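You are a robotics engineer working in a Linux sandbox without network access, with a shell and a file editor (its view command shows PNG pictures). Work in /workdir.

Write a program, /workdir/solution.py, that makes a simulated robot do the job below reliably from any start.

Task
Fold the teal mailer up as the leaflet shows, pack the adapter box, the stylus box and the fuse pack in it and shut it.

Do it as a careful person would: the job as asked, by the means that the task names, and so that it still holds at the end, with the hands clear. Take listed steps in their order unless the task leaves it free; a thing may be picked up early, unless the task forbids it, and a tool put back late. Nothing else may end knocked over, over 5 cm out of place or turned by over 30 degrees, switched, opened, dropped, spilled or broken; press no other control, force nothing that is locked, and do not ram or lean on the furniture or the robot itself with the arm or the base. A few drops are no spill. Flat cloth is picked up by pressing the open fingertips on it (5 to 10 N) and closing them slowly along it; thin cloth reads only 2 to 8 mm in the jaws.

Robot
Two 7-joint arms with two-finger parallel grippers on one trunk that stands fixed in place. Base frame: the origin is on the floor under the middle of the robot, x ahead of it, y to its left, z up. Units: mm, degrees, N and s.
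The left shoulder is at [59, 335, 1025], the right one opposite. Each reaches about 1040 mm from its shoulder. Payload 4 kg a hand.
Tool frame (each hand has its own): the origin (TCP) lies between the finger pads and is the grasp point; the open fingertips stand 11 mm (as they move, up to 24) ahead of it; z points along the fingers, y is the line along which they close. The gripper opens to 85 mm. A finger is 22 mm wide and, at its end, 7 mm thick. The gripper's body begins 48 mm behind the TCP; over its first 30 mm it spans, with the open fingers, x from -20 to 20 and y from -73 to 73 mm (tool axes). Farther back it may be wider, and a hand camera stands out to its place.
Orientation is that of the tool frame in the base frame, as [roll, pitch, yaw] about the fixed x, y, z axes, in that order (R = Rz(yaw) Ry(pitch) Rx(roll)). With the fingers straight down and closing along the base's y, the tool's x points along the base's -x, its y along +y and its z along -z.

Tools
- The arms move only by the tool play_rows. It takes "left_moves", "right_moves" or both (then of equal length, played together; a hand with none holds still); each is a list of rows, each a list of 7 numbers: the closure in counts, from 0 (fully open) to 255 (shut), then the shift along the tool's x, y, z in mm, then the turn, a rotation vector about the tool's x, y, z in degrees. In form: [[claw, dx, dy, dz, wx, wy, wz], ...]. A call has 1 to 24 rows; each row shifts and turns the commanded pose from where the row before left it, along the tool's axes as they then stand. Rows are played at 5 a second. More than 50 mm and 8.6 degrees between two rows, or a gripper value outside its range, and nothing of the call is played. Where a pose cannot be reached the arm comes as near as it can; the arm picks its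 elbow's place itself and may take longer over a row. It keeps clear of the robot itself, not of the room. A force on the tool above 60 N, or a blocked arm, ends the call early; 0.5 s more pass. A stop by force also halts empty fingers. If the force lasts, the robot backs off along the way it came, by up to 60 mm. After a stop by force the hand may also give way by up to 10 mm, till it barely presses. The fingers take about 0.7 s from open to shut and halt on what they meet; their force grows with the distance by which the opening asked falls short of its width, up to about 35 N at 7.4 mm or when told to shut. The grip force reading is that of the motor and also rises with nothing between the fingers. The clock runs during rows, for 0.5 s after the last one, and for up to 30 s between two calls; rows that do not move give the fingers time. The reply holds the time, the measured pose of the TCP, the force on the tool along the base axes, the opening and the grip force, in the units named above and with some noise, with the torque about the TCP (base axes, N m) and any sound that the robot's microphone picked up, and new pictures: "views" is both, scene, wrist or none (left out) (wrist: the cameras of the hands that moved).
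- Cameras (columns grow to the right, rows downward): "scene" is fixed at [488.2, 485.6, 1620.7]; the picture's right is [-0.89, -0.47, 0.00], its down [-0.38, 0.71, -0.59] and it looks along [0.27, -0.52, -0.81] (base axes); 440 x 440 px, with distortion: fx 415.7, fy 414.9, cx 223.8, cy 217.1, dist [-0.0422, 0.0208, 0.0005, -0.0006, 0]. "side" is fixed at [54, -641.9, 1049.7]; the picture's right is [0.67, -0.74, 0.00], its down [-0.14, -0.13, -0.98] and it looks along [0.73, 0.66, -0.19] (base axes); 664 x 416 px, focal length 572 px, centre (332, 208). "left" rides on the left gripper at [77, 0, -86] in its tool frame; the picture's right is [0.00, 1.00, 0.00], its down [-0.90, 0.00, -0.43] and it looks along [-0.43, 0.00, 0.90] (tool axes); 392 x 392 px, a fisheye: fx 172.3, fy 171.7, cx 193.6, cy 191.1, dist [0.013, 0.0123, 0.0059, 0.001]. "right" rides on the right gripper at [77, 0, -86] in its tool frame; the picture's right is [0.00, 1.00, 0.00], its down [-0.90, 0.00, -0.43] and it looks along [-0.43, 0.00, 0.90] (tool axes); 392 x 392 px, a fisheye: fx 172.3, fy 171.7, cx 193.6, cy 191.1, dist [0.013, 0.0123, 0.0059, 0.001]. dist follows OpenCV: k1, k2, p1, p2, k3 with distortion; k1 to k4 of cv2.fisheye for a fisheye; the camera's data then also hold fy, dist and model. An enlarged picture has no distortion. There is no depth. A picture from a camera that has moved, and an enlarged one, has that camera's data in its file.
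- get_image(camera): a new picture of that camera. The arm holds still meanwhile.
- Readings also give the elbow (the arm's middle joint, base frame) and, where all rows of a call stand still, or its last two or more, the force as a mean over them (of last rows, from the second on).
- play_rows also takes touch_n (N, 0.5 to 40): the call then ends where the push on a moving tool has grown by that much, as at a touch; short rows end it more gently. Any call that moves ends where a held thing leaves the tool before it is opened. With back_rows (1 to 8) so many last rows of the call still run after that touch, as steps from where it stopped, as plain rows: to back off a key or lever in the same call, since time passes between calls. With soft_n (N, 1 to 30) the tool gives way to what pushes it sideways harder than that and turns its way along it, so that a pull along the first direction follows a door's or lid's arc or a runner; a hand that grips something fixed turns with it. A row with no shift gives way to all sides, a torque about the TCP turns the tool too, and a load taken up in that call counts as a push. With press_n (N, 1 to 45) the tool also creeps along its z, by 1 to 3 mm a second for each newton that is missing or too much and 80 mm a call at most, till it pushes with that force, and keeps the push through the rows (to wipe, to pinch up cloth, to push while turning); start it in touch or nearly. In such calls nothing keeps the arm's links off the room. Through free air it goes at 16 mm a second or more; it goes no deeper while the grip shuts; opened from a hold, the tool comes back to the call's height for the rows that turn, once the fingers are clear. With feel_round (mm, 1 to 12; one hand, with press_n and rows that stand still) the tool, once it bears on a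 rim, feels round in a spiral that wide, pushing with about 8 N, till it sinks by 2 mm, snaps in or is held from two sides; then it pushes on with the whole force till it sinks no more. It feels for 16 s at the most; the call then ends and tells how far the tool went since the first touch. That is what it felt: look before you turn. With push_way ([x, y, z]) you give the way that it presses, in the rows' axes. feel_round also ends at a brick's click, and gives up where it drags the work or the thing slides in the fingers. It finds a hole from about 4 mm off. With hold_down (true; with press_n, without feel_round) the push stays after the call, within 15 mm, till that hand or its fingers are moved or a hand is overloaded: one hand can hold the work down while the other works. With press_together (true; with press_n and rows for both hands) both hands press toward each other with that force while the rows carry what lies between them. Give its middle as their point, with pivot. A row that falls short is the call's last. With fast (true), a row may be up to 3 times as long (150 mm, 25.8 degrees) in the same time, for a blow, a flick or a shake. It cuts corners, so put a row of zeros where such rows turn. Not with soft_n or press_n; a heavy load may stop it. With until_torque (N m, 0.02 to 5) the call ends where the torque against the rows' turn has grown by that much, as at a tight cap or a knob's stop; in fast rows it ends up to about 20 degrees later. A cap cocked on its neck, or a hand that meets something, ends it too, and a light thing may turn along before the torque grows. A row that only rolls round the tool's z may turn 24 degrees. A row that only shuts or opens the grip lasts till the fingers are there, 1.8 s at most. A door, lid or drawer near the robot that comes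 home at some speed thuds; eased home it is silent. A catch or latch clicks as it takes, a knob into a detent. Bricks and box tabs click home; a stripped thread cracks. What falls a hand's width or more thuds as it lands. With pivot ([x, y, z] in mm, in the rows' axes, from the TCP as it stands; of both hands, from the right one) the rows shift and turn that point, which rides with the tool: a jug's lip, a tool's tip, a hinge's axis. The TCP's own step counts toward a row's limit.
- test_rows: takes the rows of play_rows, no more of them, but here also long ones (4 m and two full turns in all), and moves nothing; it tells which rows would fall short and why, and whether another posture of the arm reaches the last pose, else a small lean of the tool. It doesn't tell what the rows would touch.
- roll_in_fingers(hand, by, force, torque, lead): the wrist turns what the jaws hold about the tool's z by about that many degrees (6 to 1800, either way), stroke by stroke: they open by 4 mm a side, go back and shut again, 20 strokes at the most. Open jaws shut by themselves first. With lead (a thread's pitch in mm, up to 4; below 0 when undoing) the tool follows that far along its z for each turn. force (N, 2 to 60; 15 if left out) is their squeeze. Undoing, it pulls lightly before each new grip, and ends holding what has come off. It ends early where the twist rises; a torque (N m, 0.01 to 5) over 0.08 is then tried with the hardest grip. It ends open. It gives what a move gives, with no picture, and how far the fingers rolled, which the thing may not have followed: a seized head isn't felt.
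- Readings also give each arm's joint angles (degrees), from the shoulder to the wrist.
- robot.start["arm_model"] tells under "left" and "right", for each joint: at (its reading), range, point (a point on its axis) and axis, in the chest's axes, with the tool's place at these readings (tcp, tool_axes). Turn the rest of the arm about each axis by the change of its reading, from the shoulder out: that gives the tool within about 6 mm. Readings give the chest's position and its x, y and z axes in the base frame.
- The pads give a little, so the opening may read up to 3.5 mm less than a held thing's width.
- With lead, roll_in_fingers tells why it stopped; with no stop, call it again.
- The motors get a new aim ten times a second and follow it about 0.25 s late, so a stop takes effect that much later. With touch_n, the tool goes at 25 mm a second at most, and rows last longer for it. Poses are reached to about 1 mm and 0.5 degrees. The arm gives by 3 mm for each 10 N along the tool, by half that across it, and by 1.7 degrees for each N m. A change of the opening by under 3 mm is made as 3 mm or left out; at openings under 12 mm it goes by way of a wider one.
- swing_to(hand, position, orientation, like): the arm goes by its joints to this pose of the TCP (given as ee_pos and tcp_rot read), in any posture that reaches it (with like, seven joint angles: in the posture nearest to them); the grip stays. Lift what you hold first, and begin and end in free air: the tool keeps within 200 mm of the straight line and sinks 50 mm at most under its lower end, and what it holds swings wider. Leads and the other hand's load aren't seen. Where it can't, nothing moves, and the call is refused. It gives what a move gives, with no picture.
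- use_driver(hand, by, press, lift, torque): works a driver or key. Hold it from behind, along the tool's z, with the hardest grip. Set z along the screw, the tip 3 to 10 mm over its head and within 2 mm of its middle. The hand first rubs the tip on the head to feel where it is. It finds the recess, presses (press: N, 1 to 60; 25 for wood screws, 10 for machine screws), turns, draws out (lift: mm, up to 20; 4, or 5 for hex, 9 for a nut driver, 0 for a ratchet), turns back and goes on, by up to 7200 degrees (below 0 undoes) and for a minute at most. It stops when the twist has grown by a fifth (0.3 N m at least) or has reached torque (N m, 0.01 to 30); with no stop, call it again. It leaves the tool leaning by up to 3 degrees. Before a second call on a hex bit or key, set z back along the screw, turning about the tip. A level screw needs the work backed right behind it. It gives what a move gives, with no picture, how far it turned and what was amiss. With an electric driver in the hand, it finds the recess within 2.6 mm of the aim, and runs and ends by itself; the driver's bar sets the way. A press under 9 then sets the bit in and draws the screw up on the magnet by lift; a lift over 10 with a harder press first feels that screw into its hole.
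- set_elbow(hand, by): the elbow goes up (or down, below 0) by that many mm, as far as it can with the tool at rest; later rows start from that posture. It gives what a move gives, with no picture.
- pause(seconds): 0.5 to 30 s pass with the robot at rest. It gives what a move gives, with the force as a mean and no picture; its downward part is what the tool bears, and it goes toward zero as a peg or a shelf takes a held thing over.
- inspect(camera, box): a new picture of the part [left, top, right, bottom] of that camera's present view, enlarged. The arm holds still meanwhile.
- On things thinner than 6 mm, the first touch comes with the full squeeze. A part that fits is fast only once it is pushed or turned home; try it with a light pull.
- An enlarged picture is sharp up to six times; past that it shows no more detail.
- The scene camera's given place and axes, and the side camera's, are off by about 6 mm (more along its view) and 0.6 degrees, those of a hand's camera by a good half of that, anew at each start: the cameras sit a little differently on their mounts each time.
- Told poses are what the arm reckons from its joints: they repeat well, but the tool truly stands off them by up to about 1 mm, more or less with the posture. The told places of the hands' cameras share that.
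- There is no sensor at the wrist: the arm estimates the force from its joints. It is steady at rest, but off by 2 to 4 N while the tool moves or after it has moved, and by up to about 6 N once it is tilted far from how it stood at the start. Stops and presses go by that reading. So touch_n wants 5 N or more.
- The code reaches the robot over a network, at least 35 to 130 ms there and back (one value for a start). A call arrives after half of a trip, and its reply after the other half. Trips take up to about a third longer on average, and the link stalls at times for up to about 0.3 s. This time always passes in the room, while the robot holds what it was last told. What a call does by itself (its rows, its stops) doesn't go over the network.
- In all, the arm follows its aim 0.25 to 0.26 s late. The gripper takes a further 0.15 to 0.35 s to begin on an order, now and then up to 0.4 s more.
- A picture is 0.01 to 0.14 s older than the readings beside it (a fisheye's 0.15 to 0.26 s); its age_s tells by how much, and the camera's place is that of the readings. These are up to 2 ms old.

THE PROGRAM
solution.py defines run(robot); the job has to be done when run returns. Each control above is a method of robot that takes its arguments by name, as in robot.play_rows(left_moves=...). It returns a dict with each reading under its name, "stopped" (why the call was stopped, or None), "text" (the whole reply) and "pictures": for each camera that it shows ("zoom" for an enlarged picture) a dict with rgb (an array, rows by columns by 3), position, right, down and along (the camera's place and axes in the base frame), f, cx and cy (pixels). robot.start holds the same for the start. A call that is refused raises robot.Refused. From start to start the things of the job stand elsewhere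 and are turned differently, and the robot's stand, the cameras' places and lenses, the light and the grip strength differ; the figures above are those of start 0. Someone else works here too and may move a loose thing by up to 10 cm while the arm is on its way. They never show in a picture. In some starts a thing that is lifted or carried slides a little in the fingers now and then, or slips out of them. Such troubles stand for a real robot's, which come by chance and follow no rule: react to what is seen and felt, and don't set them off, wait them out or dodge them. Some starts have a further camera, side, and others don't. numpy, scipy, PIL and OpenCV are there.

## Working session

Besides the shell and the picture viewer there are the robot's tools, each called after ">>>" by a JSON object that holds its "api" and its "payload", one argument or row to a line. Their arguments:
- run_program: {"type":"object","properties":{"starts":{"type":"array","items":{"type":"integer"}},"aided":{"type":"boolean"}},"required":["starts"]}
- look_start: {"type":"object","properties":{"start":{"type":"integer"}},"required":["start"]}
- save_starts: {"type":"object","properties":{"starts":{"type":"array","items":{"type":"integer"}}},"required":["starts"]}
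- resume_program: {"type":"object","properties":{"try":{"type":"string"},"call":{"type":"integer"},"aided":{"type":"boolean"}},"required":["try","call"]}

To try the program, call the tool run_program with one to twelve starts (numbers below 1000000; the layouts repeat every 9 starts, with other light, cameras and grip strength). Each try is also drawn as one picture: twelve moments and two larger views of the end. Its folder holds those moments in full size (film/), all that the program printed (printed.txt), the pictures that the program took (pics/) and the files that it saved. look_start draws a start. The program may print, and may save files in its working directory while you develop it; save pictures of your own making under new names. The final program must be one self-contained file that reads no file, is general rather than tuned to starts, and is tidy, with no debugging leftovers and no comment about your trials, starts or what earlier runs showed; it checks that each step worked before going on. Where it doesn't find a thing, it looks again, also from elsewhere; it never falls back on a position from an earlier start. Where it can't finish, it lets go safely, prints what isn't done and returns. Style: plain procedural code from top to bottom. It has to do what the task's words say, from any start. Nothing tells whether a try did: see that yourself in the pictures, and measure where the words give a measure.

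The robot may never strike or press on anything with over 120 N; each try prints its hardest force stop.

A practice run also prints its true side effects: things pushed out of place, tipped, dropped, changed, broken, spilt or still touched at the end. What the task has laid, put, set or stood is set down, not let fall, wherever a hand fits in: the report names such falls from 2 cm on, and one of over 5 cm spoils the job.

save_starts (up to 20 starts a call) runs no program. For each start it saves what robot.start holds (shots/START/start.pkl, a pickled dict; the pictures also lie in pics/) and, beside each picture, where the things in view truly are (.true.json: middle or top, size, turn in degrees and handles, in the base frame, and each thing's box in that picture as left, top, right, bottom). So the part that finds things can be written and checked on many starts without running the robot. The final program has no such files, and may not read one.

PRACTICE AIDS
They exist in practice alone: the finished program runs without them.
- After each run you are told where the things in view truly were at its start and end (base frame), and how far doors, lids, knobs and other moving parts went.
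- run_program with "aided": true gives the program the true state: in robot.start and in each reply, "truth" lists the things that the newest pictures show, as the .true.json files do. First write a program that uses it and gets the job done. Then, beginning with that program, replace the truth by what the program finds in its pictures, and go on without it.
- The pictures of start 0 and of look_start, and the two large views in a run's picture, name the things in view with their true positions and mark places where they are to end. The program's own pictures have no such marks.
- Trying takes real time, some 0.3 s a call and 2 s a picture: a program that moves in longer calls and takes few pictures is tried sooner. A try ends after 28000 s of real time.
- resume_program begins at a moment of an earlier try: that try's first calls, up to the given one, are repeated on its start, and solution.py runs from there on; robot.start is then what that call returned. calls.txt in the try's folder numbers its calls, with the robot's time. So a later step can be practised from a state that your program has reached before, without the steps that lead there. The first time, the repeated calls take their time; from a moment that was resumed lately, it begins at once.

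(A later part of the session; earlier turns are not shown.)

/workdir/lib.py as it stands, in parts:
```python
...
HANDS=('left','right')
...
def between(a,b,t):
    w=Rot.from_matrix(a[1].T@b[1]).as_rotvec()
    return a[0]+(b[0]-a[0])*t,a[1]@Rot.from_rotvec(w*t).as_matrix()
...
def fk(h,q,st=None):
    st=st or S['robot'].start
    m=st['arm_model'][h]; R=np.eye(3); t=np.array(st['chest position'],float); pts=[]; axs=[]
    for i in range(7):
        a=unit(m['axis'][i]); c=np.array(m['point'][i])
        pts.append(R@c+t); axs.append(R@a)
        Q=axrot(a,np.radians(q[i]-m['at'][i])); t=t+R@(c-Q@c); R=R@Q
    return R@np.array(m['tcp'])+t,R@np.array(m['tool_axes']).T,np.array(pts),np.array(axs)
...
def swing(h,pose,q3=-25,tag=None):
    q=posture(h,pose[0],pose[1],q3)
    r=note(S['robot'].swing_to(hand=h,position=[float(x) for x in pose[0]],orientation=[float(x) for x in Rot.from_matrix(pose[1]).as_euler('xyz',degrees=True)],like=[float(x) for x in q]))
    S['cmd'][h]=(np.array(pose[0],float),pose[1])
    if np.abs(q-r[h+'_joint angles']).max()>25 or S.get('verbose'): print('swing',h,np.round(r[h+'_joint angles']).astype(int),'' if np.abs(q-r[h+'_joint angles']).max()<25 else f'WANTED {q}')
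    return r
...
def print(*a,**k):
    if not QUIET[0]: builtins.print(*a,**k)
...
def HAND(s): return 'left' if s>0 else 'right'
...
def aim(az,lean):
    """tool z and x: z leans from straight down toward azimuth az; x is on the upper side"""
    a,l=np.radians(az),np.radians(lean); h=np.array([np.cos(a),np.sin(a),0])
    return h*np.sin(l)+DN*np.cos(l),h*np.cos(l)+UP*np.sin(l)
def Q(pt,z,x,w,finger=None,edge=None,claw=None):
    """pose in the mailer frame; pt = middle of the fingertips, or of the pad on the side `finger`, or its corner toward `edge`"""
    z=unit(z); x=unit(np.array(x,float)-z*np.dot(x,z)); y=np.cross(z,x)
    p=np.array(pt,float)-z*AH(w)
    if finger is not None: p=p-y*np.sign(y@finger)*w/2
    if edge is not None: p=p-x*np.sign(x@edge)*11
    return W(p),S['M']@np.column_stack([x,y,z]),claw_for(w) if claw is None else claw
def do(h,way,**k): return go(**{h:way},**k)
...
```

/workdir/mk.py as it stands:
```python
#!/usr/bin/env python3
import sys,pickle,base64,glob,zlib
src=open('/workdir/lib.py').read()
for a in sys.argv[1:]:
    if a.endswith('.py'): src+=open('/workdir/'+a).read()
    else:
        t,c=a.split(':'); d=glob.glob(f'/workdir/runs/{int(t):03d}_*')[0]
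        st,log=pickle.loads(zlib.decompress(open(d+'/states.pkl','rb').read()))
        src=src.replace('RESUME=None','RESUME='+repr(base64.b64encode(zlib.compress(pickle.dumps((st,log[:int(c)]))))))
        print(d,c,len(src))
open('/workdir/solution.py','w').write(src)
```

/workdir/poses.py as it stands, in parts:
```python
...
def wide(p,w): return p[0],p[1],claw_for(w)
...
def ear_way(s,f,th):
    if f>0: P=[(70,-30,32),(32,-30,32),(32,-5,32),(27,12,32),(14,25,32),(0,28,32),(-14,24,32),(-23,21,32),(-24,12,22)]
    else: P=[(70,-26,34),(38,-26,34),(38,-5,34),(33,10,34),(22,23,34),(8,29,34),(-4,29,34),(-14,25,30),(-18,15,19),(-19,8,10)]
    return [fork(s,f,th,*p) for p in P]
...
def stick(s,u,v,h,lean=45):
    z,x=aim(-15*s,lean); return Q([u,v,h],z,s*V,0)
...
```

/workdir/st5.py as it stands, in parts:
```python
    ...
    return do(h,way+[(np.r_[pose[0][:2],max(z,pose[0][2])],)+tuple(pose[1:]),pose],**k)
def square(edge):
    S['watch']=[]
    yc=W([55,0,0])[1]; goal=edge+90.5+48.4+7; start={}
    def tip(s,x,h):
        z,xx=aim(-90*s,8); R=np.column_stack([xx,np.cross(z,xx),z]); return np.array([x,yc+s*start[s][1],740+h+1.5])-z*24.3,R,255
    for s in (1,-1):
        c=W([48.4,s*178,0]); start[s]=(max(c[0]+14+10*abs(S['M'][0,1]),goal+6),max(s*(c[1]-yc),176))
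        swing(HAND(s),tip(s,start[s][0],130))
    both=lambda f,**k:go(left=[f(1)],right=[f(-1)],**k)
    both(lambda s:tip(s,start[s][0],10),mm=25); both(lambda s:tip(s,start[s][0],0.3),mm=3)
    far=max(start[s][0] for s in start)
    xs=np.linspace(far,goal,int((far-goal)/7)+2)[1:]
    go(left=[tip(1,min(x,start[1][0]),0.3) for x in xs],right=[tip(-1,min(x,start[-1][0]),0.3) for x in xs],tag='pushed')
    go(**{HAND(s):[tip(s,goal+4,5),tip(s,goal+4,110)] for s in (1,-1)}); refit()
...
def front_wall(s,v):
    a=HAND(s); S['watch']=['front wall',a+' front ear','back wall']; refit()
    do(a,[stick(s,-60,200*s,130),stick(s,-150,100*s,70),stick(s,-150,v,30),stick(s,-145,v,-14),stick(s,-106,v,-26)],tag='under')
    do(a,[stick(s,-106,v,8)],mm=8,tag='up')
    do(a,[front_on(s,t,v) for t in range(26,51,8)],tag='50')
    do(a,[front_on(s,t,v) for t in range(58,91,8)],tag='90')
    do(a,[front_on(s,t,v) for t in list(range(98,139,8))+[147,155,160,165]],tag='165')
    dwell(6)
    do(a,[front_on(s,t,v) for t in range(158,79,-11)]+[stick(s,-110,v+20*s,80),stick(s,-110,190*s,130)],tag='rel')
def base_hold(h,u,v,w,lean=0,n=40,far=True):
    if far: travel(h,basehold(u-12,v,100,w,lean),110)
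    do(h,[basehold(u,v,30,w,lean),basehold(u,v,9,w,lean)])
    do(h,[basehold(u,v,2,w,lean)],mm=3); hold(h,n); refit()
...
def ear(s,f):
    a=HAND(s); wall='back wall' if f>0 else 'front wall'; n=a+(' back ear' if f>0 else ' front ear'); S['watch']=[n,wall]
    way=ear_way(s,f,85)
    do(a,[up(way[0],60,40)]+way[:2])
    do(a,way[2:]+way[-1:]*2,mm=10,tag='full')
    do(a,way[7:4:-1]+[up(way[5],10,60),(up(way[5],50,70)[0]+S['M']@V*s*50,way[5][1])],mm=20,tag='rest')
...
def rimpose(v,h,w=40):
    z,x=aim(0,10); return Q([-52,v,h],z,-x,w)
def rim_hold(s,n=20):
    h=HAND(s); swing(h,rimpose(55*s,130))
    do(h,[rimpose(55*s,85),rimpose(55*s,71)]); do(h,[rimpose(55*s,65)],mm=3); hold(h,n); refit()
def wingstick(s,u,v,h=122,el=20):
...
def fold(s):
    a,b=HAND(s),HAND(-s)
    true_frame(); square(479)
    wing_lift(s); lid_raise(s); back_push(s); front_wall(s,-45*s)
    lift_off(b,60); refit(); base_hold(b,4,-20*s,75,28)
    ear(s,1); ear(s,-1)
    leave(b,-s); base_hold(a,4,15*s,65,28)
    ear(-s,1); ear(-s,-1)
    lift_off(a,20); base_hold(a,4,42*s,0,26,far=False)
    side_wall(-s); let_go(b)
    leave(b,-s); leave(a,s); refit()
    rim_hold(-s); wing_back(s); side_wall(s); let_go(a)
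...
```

>>> {"api": "run_program", "payload": {
  "starts": [4],
  "aided": true
}}

```text
start 4: the program ran to its end; ended at 275 s after 113 calls; force stops 0; side effects: post box front is still touched; post box left inner is still touched; picture: runs/048_start4/film.png
truly, at the start (base frame, mm): teal mailer middle [612.0, 42.0, 741.0], turned -80.0 degrees; adapter box middle [686.0, 264.0, 748.0], turned -105.0 degrees; teal mailer inside top [616.0, 43.0, 743.0], turned -80.0 degrees; stylus box middle [774.0, 272.0, 748.0], turned -94.0 degrees; fuse pack middle [736.0, -339.0, 748.0], turned -124.0 degrees; teal mailer right front ear middle [550.0, -82.0, 741.0], turned to -0.0 degrees (shut 90.0, open 0.0); teal mailer right wall top middle [639.0, -115.0, 741.0], turned to -0.0 degrees (shut 90.0, open 0.0); teal mailer left inner wall middle [579.0, 233.0, 741.0], turned to -0.0 degrees (shut 90.0, open 0.0); teal mailer right outer wall middle [633.0, -81.0, 741.0], turned to -0.0 degrees (shut 90.0, open 0.0); teal mailer left front ear middle [512.0, 139.0, 741.0], turned to -0.0 degrees (shut 90.0, open 0.0); teal mailer right inner wall middle [645.0, -149.0, 741.0], turned to -0.0 degrees (shut 90.0, open 0.0); teal mailer left wall top middle [585.0, 200.0, 741.0], turned to -0.0 degrees (shut 90.0, open 0.0); teal mailer left outer wall middle [591.0, 166.0, 741.0], turned to -0.0 degrees (shut 90.0, open 0.0); teal mailer front wall middle [530.0, 28.0, 741.0], turned to 0.0 degrees (shut 90.0, open 0.0); teal mailer right back ear middle [711.0, -55.0, 741.0], turned to 0.0 degrees (shut 90.0, open 0.0); teal mailer left back ear middle [673.0, 167.0, 741.0], turned to 0.0 degrees (shut 90.0, open 0.0)
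truly, at the end (base frame, mm): teal mailer middle [575.0, 71.0, 741.0], turned -86.0 degrees; adapter box middle [686.0, 265.0, 748.0], turned -105.0 degrees; teal mailer inside top [579.0, 71.0, 743.0], turned -86.0 degrees; stylus box middle [774.0, 272.0, 748.0], turned -94.0 degrees; fuse pack middle [736.0, -339.0, 748.0], turned -124.0 degrees; teal mailer right front ear middle [539.0, -27.0, 778.0], turned to 77.3 degrees (shut 90.0, open 0.0); teal mailer front wall middle [511.0, 66.0, 770.0], turned to 66.8 degrees (shut 90.0, open 0.0); teal mailer left front ear middle [524.0, 165.0, 777.0], turned to 69.5 degrees (shut 90.0, open 0.0); teal mailer right outer wall middle [584.0, -54.0, 742.0], turned to 0.0 degrees (shut 90.0, open 0.0); teal mailer right wall top middle [587.0, -89.0, 742.0], turned to 0.2 degrees (shut 90.0, open 0.0); teal mailer left inner wall middle [567.0, 174.0, 804.0], turned to 84.8 degrees (shut 90.0, open 0.0); teal mailer left outer wall middle [567.0, 184.0, 766.0], turned to 51.5 degrees (shut 90.0, open 0.0); teal mailer right back ear middle [651.0, -36.0, 767.0], turned to -12.3 degrees (shut 90.0, open 0.0); teal mailer left wall top middle [565.0, 203.0, 794.0], turned to 31.4 degrees (shut 90.0, open 0.0); teal mailer left back ear middle [611.0, 167.0, 778.0], turned to 82.3 degrees (shut 90.0, open 0.0); teal mailer right inner wall middle [589.0, -122.0, 742.0], turned to -0.0 degrees (shut 90.0, open 0.0)
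truly, parts that move: teal mailer right front ear turns from 90 (shut) to 0 (open) degrees: -0 at the start, -23.5 to 170.2 on the way, 77.3 at the end; teal mailer right wall top turns from 90 (shut) to 0 (open) degrees: -0 at the start, -0 to 0.7 on the way, 0.2 at the end; teal mailer left inner wall turns from 90 (shut) to 0 (open) degrees: -0 at the start, -0 to 125.3 on the way, 84.8 at the end; teal mailer right outer wall turns from 90 (shut) to 0 (open) degrees: -0 at the start, -0.3 to 0.6 on the way, 0 at the end; teal mailer left front ear turns from 90 (shut) to 0 (open) degrees: -0 at the start, -23.5 to 131.2 on the way, 69.5 at the end; teal mailer right inner wall turns from 90 (shut) to 0 (open) degrees: -0 at the start, -0.1 to 0.5 on the way, -0 at the end; teal mailer left wall top turns from 90 (shut) to 0 (open) degrees: -0 at the start, -0 to 55.6 on the way, 31.4 at the end; teal mailer left outer wall turns from 90 (shut) to 0 (open) degrees: -0 at the start, -0.2 to 90.4 on the way, 51.5 at the end
,87,60 e 0,-2,4 F -4,-3,6 w20 | 90.4 32.2 125.3 75.1 80.9 89.9 90.0 | 1,0,1 y3 t0
#79 [20] 194s l 13,88,54 e -2,-3,8 F -7,-2,13 w15 | 90.4 46.3 123.4 75.2 80.9 89.9 89.9 | 1,0,1 y3 t0
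#80 [shut] 196s l 14,90,52 e -1,0,6 F -4,-2,11 w10 | 90.4 55.6 122.6 75.5 80.9 90.0 90.0 | 1,0,1 y3 t0
#81 [push] 198s l 18,90,37 e 3,-1,15 F -4,0,23 w12 | 90.4 53.7 122.5 75.9 80.9 90.1 89.8 | 1,1,1 y3 t0
#82 [push] 199s l 18,89,37 e 4,-1,21 F -7,1,33 w13 | 90.4 51.9 123.1 76.2 80.9 90.0 89.9 | 1,1,1 y3 t0
#83 [push] 200s l 18,89,37 e 4,-1,26 F -9,3,43 w13 | 90.4 52.0 123.2 76.5 80.9 90.0 89.9 | 1,1,1 y3 t0
#84 [push] 201s l 19,89,36 e 4,-1,32 F -15,5,55 w13 | 90.4 52.5 122.9 76.8 80.9 90.0 89.9 | 1,1,1 y3 t0
#87 [out] 205s l -22,90,93 e 1,0,0 F 0,3,4 w29 | 80.3 30.5 77.0 77.3 80.9 86.6 87.2 | 1,1,1 y3 t0
#93 [hold] 225s l -56,55,61 e 0,0,-26 F -1,2,2 w41 | 44.4 29.4 80.7 72.0 80.6 68.8 82.4 | -2,0,1 y3 t0
#95 [back] 235s r 66,-137,103 e 0,-2,-28 F 1,1,2 w0 | 22.5 -0.0 80.6 | 0,0,1 y3 t0
#96 [off] 237s r 9,-225,132 e -1,-2,-26 F 0,1,2 w0 | 22.5 -0.0 64.3 | 0,0,1 y3 t0
#100 [in] 244s r -29,-191,11 e -2,-15,-1 F -16,-18,47 w87 | -0.1 0.7 0.2 68.5 64.3 85.2 -12.3 | 1,0,2 y3 t0
#101 [lift] 248s r -29,-153,43 e -2,-2,-26 F -1,0,-1 w85 | 0.6 0.6 0.5 66.6 64.3 85.2 -12.3 | -2,10,1 y3 t0
#102 [under] 251s r 5,-245,22 e 5,-19,-5 F -4,-21,36 w0 | 0.5 0.6 0.5 68.0 66.2 85.2 -12.3 | -3,10,1 y3 t0
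#103 [up] 255s r 0,-122,86 e -1,-1,-26 F 1,0,1 w58 | 0.0 -0.0 -0.1 68.6 66.2 85.2 -12.3 | 1,11,1 y3 t0
#104 [flat] 258s r 4,-88,55 e -1,-2,-27 F 1,-1,0 w46 | 0.0 -0.0 -0.1 68.6 66.2 85.2 -12.3 | 1,11,1 y3 t0
#105 [down] 259s r 7,-88,40 e -1,-1,-27 F 2,0,-1 w32 | 0.0 -0.0 -0.1 68.6 66.2 85.2 -12.3 | 1,11,1 y3 t0
#106 [31] 261s r 10,-90,30 e -1,-2,-27 F 2,0,-1 w19 | -0.0 0.0 -0.0 68.6 66.2 81.9 -12.3 | 1,11,1 y3 t0
#107 [20] 263s r 12,-91,29 e -3,-1,-18 F -4,-2,14 w11 | 0.0 0.1 -0.0 68.0 66.2 80.0 -12.3 | 2,11,1 y4 t0
#108 [shut] 269s r 14,-91,28 e -1,0,-18 F -1,0,12 w0 | 0.0 0.1 -0.0 68.0 66.2 77.6 -12.3 | 2,11,1 y4 t0
#109 [push] 271s r 14,-91,28 e -1,0,5 F -15,-8,53 w0 | 0.3 0.2 -0.0 67.9 66.2 77.6 -12.3 | 2,11,2 y4 t0
#112 [out] 275s r -27,-93,59 e -1,-2,-26 F 2,1,-1 w28 | 0.0 0.2 -0.0 66.8 66.2 77.3 -12.3 | 2,11,1 y4 t0
  angles end {'back wall': 66, 'front wall': 67, 'left back ear': 82, 'left front ear': 70, 'left inner wall': 85, 'left outer wall': 52, 'left wall top': 31, 'right back ear': -12, 'right front ear': 77, 'right lid wing': 23} base [ 1.6 10.9  1. ] -86.0 0
calls 113 real 511
```

```bash
cd /workdir; cut -c1-170 runs/048_start4/printed.txt | head -42
```

```text
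frame [612.  42. 740.] 9.8
#5 [pushed] 16s l 44,183,25 e 0,0,0 F -2,0,0 w0 r -16,-170,25 e 0,0,-1 F 0,0,0 w0 |  | -39,17,1 y0 t0
#11 [hold] 26s l 167,38,18 e 1,-1,0 F -11,4,34 w86 | 0.1 0.1 -0.0 | 1,0,2 y0 t0
#14 [in] 31s r 181,-93,15 e 1,-8,-1 F -2,-8,2 w86 | 0.0 0.1 -0.0 | 0,0,2 y0 t0
#15 [lift] 34s r 181,-68,59 e 1,0,1 F 1,0,0 w85 | 20.8 0.1 -0.0 | 0,0,2 y0 t0
#17 [under] 37s r 179,-124,40 e 1,0,0 F 1,0,0 w50 | 20.8 0.1 -0.1 | 0,0,2 y0 t0
#19 [pinch] 41s r 178,-111,44 e 1,0,1 F 1,-1,2 w3 | 55.5 0.1 -0.1 | 0,0,2 y0 t0
#24 [hold] 49s l 0,146,17 e 0,-3,-3 F -4,-2,46 w84 | 54.6 0.1 -0.0 | -1,0,2 y0 t0
#25 [roll] 54s r 100,-112,125 e 1,-1,1 F 3,-1,2 w3 | 54.1 5.4 44.6 | -3,0,3 y-1 t1
#26 [off] 56s r 53,-143,142 e 0,1,0 F 3,1,1 w35 | 29.5 5.4 44.6 | -3,0,1 y0 t0
#27 [under] 60s r 176,-89,53 e 1,0,0 F 3,-2,1 w0 | 34.3 1.7 0.1 48.2 0.0 | 1,0,5 y0 t2
#29 [168] 66s r 27,-33,52 e 7,0,15 F 7,-3,20 w0 | 142.4 1.2 -8.4 29.7 0.0 | 1,0,1 y0 t0
#31 [rel] 76s r 110,-239,132 e 1,0,0 F 0,1,1 w0 | 86.5 1.2 -13.1 29.6 0.0 | 1,0,2 y0 t0
#32 [under] 82s r -122,40,-8 e 0,0,1 F 1,0,-2 w0 | 1.3 0.0 86.3 | 0,0,2 y0 t0
#33 [up] 84s r -124,41,25 e -1,0,0 F 0,1,-5 w0 | 22.4 0.0 86.2 | 0,0,12 y0 t6
#34 [50] 85s r -104,40,50 e 1,0,0 F 0,1,-5 w0 | 53.7 0.0 86.2 | 0,0,6 y0 t3
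#35 [90] 86s r -76,41,67 e -1,1,1 F -2,2,-3 w0 | 86.4 0.0 86.2 | 1,0,6 y0 t3
#36 [165] 89s r -24,42,52 e -3,0,10 F -11,-7,12 w0 | 142.7 -8.7 86.0 | 6,1,1 y1 t0
LIMIT right [-13.1, 59.3, -85.5, 144.8, -64.6, -84.8, -44.7]
#38 [rel] 102s r -126,-193,148 e 1,1,0 F 1,0,-1 w0 | 86.5 -9.8 86.0 | 6,1,2 y1 t0
#44 [hold] 111s l 10,20,15 e 3,0,-5 F -8,6,37 w88 | 86.4 -9.8 85.9 | 0,0,1 y1 t0
LIMIT right [-14.1, 61.4, -85.8, 144.8, -62.1, -86.1, -39.8]
SHORT ['right hand out of reach, approached as far as the arm canrow 1 (row 1: joint 4 at its end (1 is at the shoulder); short by 5.0 mm and 4.0 degrees)'] [[-14.1, 61.4
LIMIT right [-14.3, 63.6, -85.7, 144.9, -59.6, -87.7, -36.8]
SHORT ['right hand out of reach, approached as far as the arm canrow 1 (row 1: joint 4 at its end (1 is at the shoulder); short by 4.0 mm and 3.0 degrees)'] [[-14.3, 63.6
#46 [full] 113s r -121,-189,146 e 0,0,0 F 2,1,1 w32 <right hand out of reach, approached as far as the arm can=row 1 (row 1: joint 4 at its end (1 is at the shoulder); sh
LIMIT right [-14.0, 66.5, -85.7, 145.1, -56.6, -90.3, -32.7]
SHORT ['right hand out of reach, approached as far as the arm canrow 1 (row 1: joint 4 at its end (1 is at the shoulder); short by 5.0 mm and 4.0 degrees)'] [[-14.0, 66.5
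#47 [rest] 114s r -115,-186,143 e 0,0,0 F 2,1,0 w32 <right hand out of reach, approached as far as the arm can=row 1 (row 1: joint 4 at its end (1 is at the shoulder); sh
#49 [full] 121s r -52,-85,45 e 0,-1,0 F 0,0,2 w8 | 170.2 85.5 | 0,0,1 y1 t0
#50 [rest] 125s r -47,-198,154 e 1,0,0 F 1,0,0 w34 | 89.7 86.6 | 3,-2,1 y3 t0
#56 [hold] 137s r 8,-14,20 e 3,1,-3 F -4,-4,34 w74 | 89.7 86.6 | 2,-2,1 y2 t0
#58 [full] 145s l 46,90,40 e -1,-1,0 F -2,2,2 w21 | 160.2 84.6 | 0,0,1 y2 t0
#59 [rest] 148s l 16,226,120 e -1,-1,0 F 0,0,5 w32 | 82.5 82.8 | 0,1,1 y2 t0
#62 [full] 158s l -45,95,46 e 7,11,1 F 7,13,3 w22 | 131.2 87.4 | 0,1,1 y3 t0
#63 [rest] 162s l -49,199,153 e 0,1,0 F -2,0,1 w34 | 68.9 82.9 | 0,1,1 y3 t0
#68 [hold] 168s r 3,-42,28 e -1,0,0 F -10,-9,39 w0 | 68.6 82.9 | -2,-3,1 y3 t0
#72 [in] 176s l -26,182,13 e 1,6,1 F -1,10,4 w86 | 0.0 0.6 -0.0 82.9 81.5 68.6 82.2 | 1,1,1 y3 t0
#73 [lift] 180s l -27,147,70 e 0,2,1 F -1,4,2 w85 | 0.0 23.3 42.3 82.5 81.5 75.7 82.2 | 1,1,1 y3 t0
#74 [under] 183s l 0,226,27 e 0,0,0 F -1,1,3 w0 | 1.6 9.9 20.9 82.4 81.5 75.7 82.2 | 1,1,1 y3 t0
#75 [up] 186s l 1,121,113 e 0,1,1 F 2,-2,3 w58 | 67.9 23.1 41.7 74.9 81.0 81.8 84.1 | 0,0,1 y3 t0
#76 [flat] 189s l 4,87,84 e 0,0,2 F -1,1,4 w45 | 87.6 25.5 65.6 74.9 80.9 88.7 88.9 | 0,0,1 y3 t0
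```

```bash
cd /workdir
python3 - <<'E'
s=open('/workdir/st5.py').read()
s=s.replace("+[stick(s,-110,v+20*s,80),stick(s,-110,190*s,130)],tag='rel')","+[stick(s,-100,v,80),stick(s,-90,60*s,110,20),neutral(s)],tag='rel')")
s=s.replace("def square(edge):","def neutral(s,az=0,w=None):\n    p=Q([-20,200*s,130],*aim(az,5),0); return p[:2] if w is None else wide(p,w)\ndef square(edge):")
s=s.replace("way=ear_way(s,f,85)","way=ear_way(s,f,85)[:3]+ear_way(s,f,89)[3:]")
s=s.replace("do(a,way[2:]+way[-1:]*2,mm=10,tag='full')","do(a,way[2:]+way[-1:]*(14 if f>0 else 2),mm=10,tag='full')")
s=s.replace("base_hold(b,4,-20*s,75,28)","base_hold(b,4,-35*s,60,28)").replace("base_hold(a,4,15*s,65,28)","base_hold(a,4,22*s,45,28)")
s=s.replace("h=HAND(s); swing(h,rimpose(55*s,130))\n    do(h,[rimpose(55*s,85)","h=HAND(s)\n    do(h,[neutral(s,0,40),neutral(s,-90*s),rimpose(80*s,130),rimpose(55*s,85)")
open('/workdir/st5.py','w').write(s)
E
./mk.py poses.py st5.py 48:37
```

```text
/workdir/runs/048_start4 37 2221319
```

>>> {"api": "resume_program", "payload": {
  "try": "048_start4",
  "call": 37,
  "aided": true
}}

```text
start 4: the program ran to its end; ended at 278 s after 76 calls; force stops 0; side effects: none; picture: runs/049_start4/film.png
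truly, at the start (base frame, mm): teal mailer middle [612.0, 42.0, 741.0], turned -80.0 degrees; adapter box middle [686.0, 264.0, 748.0], turned -105.0 degrees; teal mailer inside top [616.0, 43.0, 743.0], turned -80.0 degrees; stylus box middle [774.0, 272.0, 748.0], turned -94.0 degrees; fuse pack middle [736.0, -339.0, 748.0], turned -124.0 degrees; teal mailer right front ear middle [550.0, -82.0, 741.0], turned to -0.0 degrees (shut 90.0, open 0.0); teal mailer right wall top middle [639.0, -115.0, 741.0], turned to -0.0 degrees (shut 90.0, open 0.0); teal mailer left inner wall middle [579.0, 233.0, 741.0], turned to -0.0 degrees (shut 90.0, open 0.0); teal mailer right outer wall middle [633.0, -81.0, 741.0], turned to -0.0 degrees (shut 90.0, open 0.0); teal mailer left front ear middle [512.0, 139.0, 741.0], turned to -0.0 degrees (shut 90.0, open 0.0); teal mailer right inner wall middle [645.0, -149.0, 741.0], turned to -0.0 degrees (shut 90.0, open 0.0); teal mailer left wall top middle [585.0, 200.0, 741.0], turned to -0.0 degrees (shut 90.0, open 0.0); teal mailer left outer wall middle [591.0, 166.0, 741.0], turned to -0.0 degrees (shut 90.0, open 0.0); teal mailer front wall middle [530.0, 28.0, 741.0], turned to 0.0 degrees (shut 90.0, open 0.0); teal mailer right back ear middle [711.0, -55.0, 741.0], turned to 0.0 degrees (shut 90.0, open 0.0); teal mailer left back ear middle [673.0, 167.0, 741.0], turned to 0.0 degrees (shut 90.0, open 0.0)
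truly, at the end (base frame, mm): teal mailer middle [582.0, 60.0, 741.0], turned -67.0 degrees; adapter box middle [686.0, 265.0, 748.0], turned -105.0 degrees; teal mailer inside top [586.0, 61.0, 743.0], turned -67.0 degrees; stylus box middle [774.0, 272.0, 748.0], turned -94.0 degrees; fuse pack middle [736.0, -339.0, 748.0], turned -124.0 degrees; teal mailer right front ear middle [592.0, -41.0, 772.0], turned to 72.5 degrees (shut 90.0, open 0.0); teal mailer right outer wall middle [631.0, -55.0, 742.0], turned to 0.0 degrees (shut 90.0, open 0.0); teal mailer left lid wing middle [590.0, 177.0, 854.0], turned to 0.5 degrees (shut 90.0, open 0.0); teal mailer right back ear middle [679.0, -21.0, 771.0], turned to -12.9 degrees (shut 90.0, open 0.0); teal mailer right lid wing middle [664.0, -18.0, 854.0], turned to 22.7 degrees (shut 90.0, open 0.0); teal mailer right wall top middle [645.0, -87.0, 742.0], turned to 0.3 degrees (shut 90.0, open 0.0); teal mailer front wall middle [534.0, 39.0, 773.0], turned to 88.9 degrees (shut 90.0, open 0.0); teal mailer right inner wall middle [659.0, -118.0, 742.0], turned to -0.0 degrees (shut 90.0, open 0.0); teal mailer left wall top middle [547.0, 143.0, 805.0], turned to 87.8 degrees (shut 90.0, open 0.0); teal mailer back wall middle [630.0, 80.0, 773.0], turned to 89.1 degrees (shut 90.0, open 0.0); teal mailer left back ear middle [574.0, 154.0, 772.0], turned to 89.4 degrees (shut 90.0, open 0.0)
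truly, parts that move: teal mailer right front ear turns from 90 (shut) to 0 (open) degrees: -0 at the start, -23.5 to 164.2 on the way, 72.5 at the end; teal mailer right wall top turns from 90 (shut) to 0 (open) degrees: -0 at the start, -0 to 0.4 on the way, 0.3 at the end; teal mailer left inner wall turns from 90 (shut) to 0 (open) degrees: -0 at the start, -0 to 132.6 on the way, 91 at the end; teal mailer right outer wall turns from 90 (shut) to 0 (open) degrees: -0 at the start, -0.3 to 1.6 on the way, 0 at the end; teal mailer left front ear turns from 90 (shut) to 0 (open) degrees: -0 at the start, -23.5 to 165.9 on the way, 89.4 at the end; teal mailer right inner wall turns from 90 (shut) to 0 (open) degrees: -0 at the start, -0 to 0.3 on the way, -0 at the end; teal mailer left wall top turns from 90 (shut) to 0 (open) degrees: -0 at the start, -0 to 89.8 on the way, 87.8 at the end; teal mailer left outer wall turns from 90 (shut) to 0 (open) degrees: -0 at the start, -0.2 to 90.4 on the way, 89.6 at the end
6,44 w10 <heard=click> | 89.6 89.0 91.5 88.0 88.0 89.4 89.4 | 1,1,1 y2 t0
#88 [out] 212s l -23,91,88 e 0,1,-1 F 0,-1,4 w28 | 89.5 88.6 90.8 88.3 88.2 89.4 89.4 | 1,1,1 y2 t0
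LIMIT left [-24.5, 90.0, -122.2, 90.9, -90.2, -117.5, 175.1]
SHORT ['left hand out of reach, approached as far as the arm canrow 13 (row 13: joint 6, 7 at its end (1 is at the shoulder); short by 1.0 mm and 4.0 degrees)'] [[-24.5, 90.0, -122.2, 90.9, -90.2, -117.5, 175.1]]
LIMIT left [-24.4, 89.9, -121.9, 91.9, -91.1, -117.6, 175.2]
SHORT ['left hand out of reach, approached as far as the arm canrow 15 (row 15: joint 6, 7 at its end (1 is at the shoulder); short by 3.0 mm and 2.0 degrees)'] [[-24.4, 89.9, -121.9, 91.9, -91.1, -117.6, 175.2]]
LIMIT left [-25.2, 92.0, -120.0, 93.6, -89.6, -115.8, 175.3]
#93 [hold] 227s l -28,200,130 e 0,0,-24 F -2,0,2 w40 | 89.5 88.6 90.8 88.3 88.3 89.4 89.4 | 0,0,1 y2 t0
#95 [back] 236s r 66,-137,104 e 0,-2,-27 F 0,1,2 w0 | 22.7 -0.5 88.3 | 19,-8,1 y14 t0
#96 [off] 238s r 10,-223,132 e 0,0,-26 F 0,0,3 w0 | 22.7 -0.5 88.3 | 19,-8,1 y14 t0
#100 [in] 246s r -27,-190,10 e 0,-14,-2 F -15,-17,45 w86 | 0.0 0.4 0.3 88.3 88.3 85.7 -12.9 | 19,-8,1 y14 t0
#101 [lift] 250s r -28,-151,44 e -1,-1,-25 F -1,0,-1 w85 | -0.0 0.4 0.3 88.3 88.3 85.7 -12.9 | 19,1,2 y12 t0
#102 [under] 253s r 6,-243,22 e 6,-17,-5 F -2,-20,35 w0 | -0.0 0.4 0.3 88.3 88.3 85.7 -12.9 | 19,1,2 y12 t0
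#103 [up] 257s r 0,-121,85 e -1,-1,-27 F 2,-1,0 w58 | 0.0 -0.0 -0.0 88.3 88.3 85.7 -12.9 | 5,20,1 y24 t0
#104 [flat] 260s r 3,-87,55 e -1,0,-27 F 2,-1,0 w45 | 0.0 -0.0 -0.0 88.4 88.3 85.7 -12.9 | 5,20,1 y24 t0
#105 [down] 261s r 6,-87,40 e -1,0,-27 F 2,0,-1 w32 | 0.0 -0.0 -0.0 88.4 88.3 80.0 -12.9 | 5,20,1 y24 t0
#106 [31] 264s r 10,-89,30 e -1,-1,-27 F 3,1,2 w19 | 0.0 0.0 -0.0 88.2 89.1 77.4 -12.9 | 1,14,1 y23 t0
#107 [20] 265s r 13,-92,28 e -2,-2,-18 F -4,-1,15 w10 | 1.6 0.1 -0.0 88.2 89.1 72.5 -12.9 | 2,14,4 y23 t2
#108 [shut] 271s r 15,-90,28 e 0,0,-18 F 0,0,14 w5 | 1.2 0.1 -0.0 89.0 89.1 71.4 -12.9 | 2,14,3 y23 t1
#109 [push] 273s r 15,-90,28 e 0,0,6 F -12,-3,48 w4 | 1.3 0.1 -0.0 89.3 89.1 71.5 -12.9 | 2,14,3 y23 t1
#112 [out] 278s r -25,-91,60 e -1,-1,-26 F 2,0,-1 w28 | 0.0 0.3 -0.0 88.9 89.1 72.5 -12.9 | -17,8,1 y23 t0
  angles end {'back wall': 89, 'front wall': 89, 'left back ear': 89, 'left front ear': 89, 'left inner wall': 91, 'left outer wall': 90, 'left wall top': 88, 'right back ear': -13, 'right front ear': 72, 'right lid wing': 23} base [-16.8   7.7   1. ] -67.0 0
calls 113 real 324
```

```bash
cd /workdir; cut -c1-230 runs/049_start4/printed.txt | head -34; sed -n 36,50p runs/049_start4/calls.txt | cut -c1-150
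```

```text
#39 [rel] 103s r -22,-199,155 e 1,1,1 F 1,1,0 w0 | 86.1 -9.5 86.0 | 6,1,2 y1 t0
#45 [hold] 113s l 6,34,21 e 2,-1,-3 F -10,2,36 w71 | 86.0 -9.5 85.9 | 0,0,1 y1 t0
LIMIT right [-42.1, 99.8, -107.4, 99.5, -90.9, -57.9, 175.2]
SHORT ['right hand out of reach, approached as far as the arm canrow 10 (row 10: joint 7 at its end (1 is at the shoulder); short by 10.0 mm and 8.0 degrees)'] [[-42.1, 99.8, -107.4, 99.5, -90.9, -57.9, 175.2]]
LIMIT right [-40.6, 103.3, -112.0, 99.6, -87.9, -62.7, 174.9]
SHORT ['right hand out of reach, approached as far as the arm canrow 1 (row 1: joint 7 at its end (1 is at the shoulder); short by 8.0 mm and 2.0 degrees)'] [[-40.6, 103.3, -112.0, 99.6, -87.9, -62.7, 174.9]]
#47 [full] 116s r 56,-214,132 e 0,0,0 F 2,0,1 w32 <right hand out of reach, approached as far as the arm can=row 1 (row 1: joint 7 at its end (1 is at the shoulder); short by 8.0 mm and 2.0 degrees)> | -13.0 85.9 | 0,0,1 y1 t0
LIMIT right [-40.4, 104.3, -112.6, 99.8, -87.3, -63.1, 175.6]
SHORT ['right hand out of reach, approached as far as the arm canrow 1 (row 1: joint 7 at its end (1 is at the shoulder); short by 17.0 mm and 3.0 degrees)'] [[-40.4, 104.3, -112.6, 99.8, -87.3, -63.1, 175.6]]
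#48 [rest] 117s r 55,-212,130 e 0,0,0 F 1,0,1 w32 <right hand out of reach, approached as far as the arm can=row 1 (row 1: joint 7 at its end (1 is at the shoulder); short by 17.0 mm and 3.0 degrees)> | -13.0 85.9 | 0,0,1 y1 t0
#50 [full] 127s r -48,-85,44 e 1,-1,0 F 0,1,1 w10 | 164.2 87.8 | 0,0,1 y1 t0
#51 [rest] 130s r -41,-198,153 e 1,-1,0 F 1,1,1 w34 | 85.9 86.3 | 0,-1,1 y1 t0
#57 [hold] 142s r 6,-20,25 e 2,2,-1 F -7,-5,37 w51 | 85.8 86.2 | 0,-1,1 y2 t0
#60 [full] 152s l 43,91,40 e 0,0,1 F -1,1,1 w22 | 155.6 88.5 | 1,0,1 y2 t0
#61 [rest] 156s l 13,227,116 e 0,0,-1 F 0,-2,2 w32 | 88.7 86.6 | 1,0,1 y2 t0
#64 [full] 167s l -48,84,44 e 1,0,0 F 0,0,2 w11 | 165.9 86.1 | 1,0,1 y2 t0
#65 [rest] 170s l -41,198,152 e 0,0,0 F -1,1,1 w34 | 86.9 86.2 | 1,1,1 y2 t0
#70 [hold] 176s r 3,-43,28 e 0,-1,0 F -9,-9,39 w0 | 86.8 86.2 | 1,1,1 y2 t0
#74 [in] 183s l -27,182,13 e 0,5,1 F -1,6,6 w86 | 0.0 1.0 -0.0 86.2 86.3 86.8 88.7 | 1,0,1 y2 t0
#75 [lift] 188s l -27,147,70 e 0,2,1 F 1,4,4 w85 | -0.0 25.2 39.9 86.2 86.3 86.8 88.7 | 1,0,1 y2 t0
#76 [under] 190s l 0,227,26 e 0,1,-1 F 0,0,1 w0 | 1.5 10.9 19.0 86.2 86.3 86.8 88.7 | 1,0,1 y2 t0
#77 [up] 194s l 1,121,112 e 0,1,0 F 0,0,4 w58 | 71.6 23.6 36.8 86.2 86.3 86.8 88.7 | 0,0,1 y2 t0
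#78 [flat] 196s l 4,87,82 e 0,0,-1 F -1,-1,4 w46 | 87.4 32.9 61.1 86.1 86.3 89.1 89.1 | 0,0,1 y2 t0
#79 [down] 198s l 7,88,66 e 0,1,0 F 0,1,2 w31 | 88.4 29.3 105.9 86.1 86.3 89.2 89.2 | 0,1,1 y2 t0
#80 [31] 200s l 11,88,57 e 0,-1,1 F -1,-1,6 w19 | 90.4 28.1 132.6 86.1 86.3 90.0 90.0 | 1,1,1 y2 t0
#81 [20] 202s l 15,89,49 e 0,-1,3 F -4,-1,8 w12 | 90.4 50.5 124.2 86.2 86.3 90.0 90.0 | 1,1,1 y2 t0
#82 [shut] 204s l 15,91,47 e 1,0,1 F -2,-2,6 w9 | 90.4 58.6 120.9 86.2 86.4 89.9 89.9 | 1,1,1 y2 t0
#83 [push] 206s l 18,91,37 e 3,0,14 F -6,3,27 w9 | 90.4 60.9 118.7 86.2 86.4 89.9 89.9 | 1,1,1 y2 t0
#84 [push] 207s l 18,91,36 e 3,0,19 F -8,5,35 w9 | 90.0 70.0 110.1 86.2 86.4 89.5 89.5 | 1,1,1 y2 t0
#85 [push] 208s l 18,91,33 e 3,0,23 F -11,6,44 w10 <heard=click> | 89.6 89.0 91.5 88.0 88.0 89.4 89.4 | 1,1,1 y2 t0
#88 [out] 212s l -23,91,88 e 0,1,-1 F 0,-1,4 w28 | 89.5 88.6 90.8 88.3 88.2 89.4 89.4 | 1,1,1 y2 t0
LIMIT left [-24.5, 90.0, -122.2, 90.9, -90.2, -117.5, 175.1]
SHORT ['left hand out of reach, approached as far as the arm canrow 13 (row 13: joint 6, 7 at its end (1 is at the shoulder); short by 1.0 mm and 4.0 degrees)'] [[-24.5, 90.0, -122.2, 90.9, -90.2, -117.5, 175.1]]
LIMIT left [-24.4, 89.9, -121.9, 91.9, -91.1, -117.6, 175.2]
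36 89.0 s play_rows
37 95.6 s pause
38 102.4 s play_rows
39 103.4 s play_rows
40 104.4 s play_rows
41 105.2 s play_rows
42 108.8 s play_rows
43 110.0 s play_rows
44 111.1 s play_rows
45 112.7 s play_rows
46 115.5 s play_rows
47 116.3 s play_rows
48 117.0 s play_rows
49 122.8 s play_rows
50 126.8 s play_rows
```

```bash
cd /workdir
cat > t7.py <<'E'
exec(open('geo.py').read())
import pickle,zlib
st,log=pickle.loads(zlib.decompress(open('runs/049_start4/states.pkl','rb').read()))
print({k:st['arm_model']['left'][k] for k in ('range',)})
def follow(h,q,rows,Wt=np.ones(7)):
    q=np.array(q,float); p,R,_,_=fk(h,q,st)
    for r in rows:
        p1=p+R@np.array(r[1:4]); R1=R@Rot.from_rotvec(np.radians(r[4:7])).as_matrix()
        for t in (.5,1):
          pp,RR=between((p,R),(p1,R1),t)
          for i in range(3):
            x,Qm,pts,axs=fk(h,q,st)
            e=np.r_[(pp-x)/300,Rot.from_matrix(RR@Qm.T).as_rotvec()]
            J=np.vstack([np.cross(axs,x-pts).T/300,axs.T])
            q+=np.degrees(Wt*(J.T@np.linalg.solve((J*Wt)@J.T+1e-4*np.eye(6),e)))
        p,R=p1,R1
    return q
last=st
for i,(k,a,r) in enumerate(log):
    if k=='play_rows':
        for h in HANDS:
            if h+'_moves' in a and not r['stopped'] and 'press_n' not in a:
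                q0=np.array(last[h+'_joint angles']); q1=np.array(r[h+'_joint angles'])
                if np.abs(q1-q0).max()>25 and i<92:
                    q=follow(h,q0,a[h+'_moves']); print(i+1,h[0],len(a[h+'_moves']),np.round(q1).astype(int),'err',np.round(q-q1).astype(int))
    if 'left_joint angles' in r: last=r
E
python3 t7.py
```

```text
{'range': [[-175.0, 175.0], [-126.0, 126.0], [-175.0, 175.0], [2.0, 145.0], [-175.0, 175.0], [-117.0, 117.0], [-175.0, 175.0]]}
7 r 13 [ 23  58   3  48   1  60 -22] err [0 0 0 0 0 0 0]
8 l 8 [-10  60 -33  79  -8  20  60] err [ 0  0  0  0 -1  0  0]
17 r 6 [ -4  65 -26  66 -17  33   4] err [0 0 0 0 0 0 0]
21 l 9 [-37  69 -52  89   5  42  95] err [ 0  0  0  0 -1  0  0]
25 r 20 [-17  68 -46 116  11 -52  20] err [-3  3 -5  0 -2  1  6]
27 r 13 [-23  88 -66  70   7  24  -7] err [0 0 0 0 1 0 0]
28 r 12 [-19  91 -70  58  12  59   4] err [ 0 -1  1  0 -1  0  0]
31 r 14 [-27  86 -72  43  11  82   6] err [ 0  0  0 -1 -1  1  0]
32 r 22 [ 42  62 -31 113 -59 -61 -71] err [ -8   6 -13  -1   1 -11   8]
36 r 10 [ 29  54 -34  94 -90 -42 -27] err [ 0  1  1  0  1  1 -1]
38 r 24 [ -14   56  -75   91 -119  -73   96] err [ 1 -4  5  1 -5  4  2]
42 l 14 [ 63  40  44 107 -35  20  -2] err [ 2  1  4  0 -5  1  5]
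46 r 15 [ -42  100 -107  100  -91  -58  175] err [  6  13   6 -18 -19  13  50]
49 r 22 [ -30  101 -102  112  -86  -73   12] err [0 0 0 0 0 0 0]
53 l 7 [ 23  24  19 122 -31   7  21] err [ 1  0  2  0 -3  0  2]
54 r 15 [  8  76 -89  89 -77 -92  84] err [ 0  0 -1  0  1  0  0]
58 l 13 [-47  93 -70  82  15  34  85] err [0 0 0 0 0 0 0]
62 l 24 [-22  44 -20 118 -47  26 -40] err [0 0 0 0 1 0 0]
71 l 13 [  1  41 -11  96   6  44 -16] err [-1  0 -1  0  1  0  0]
76 l 9 [-33  59 -32  90 -10  43  19] err [ 0 -1  1  0 -1  0  1]
77 l 15 [-19  40 -38 123 -22 -14  10] err [1 0 1 0 0 0 0]
89 l 8 [ -15   10  -18  128 -134   -9  131] err [ 4  0  6  0 -7  1  7]
90 r 8 [-24  73 -95 112 -82 -87  92] err [ 0 -2 -2 -1 -2 -1  1]
91 l 24 [ -24   90 -122   91  -90 -118  175] err [  7 -39  54   3 -35  48  89]
```

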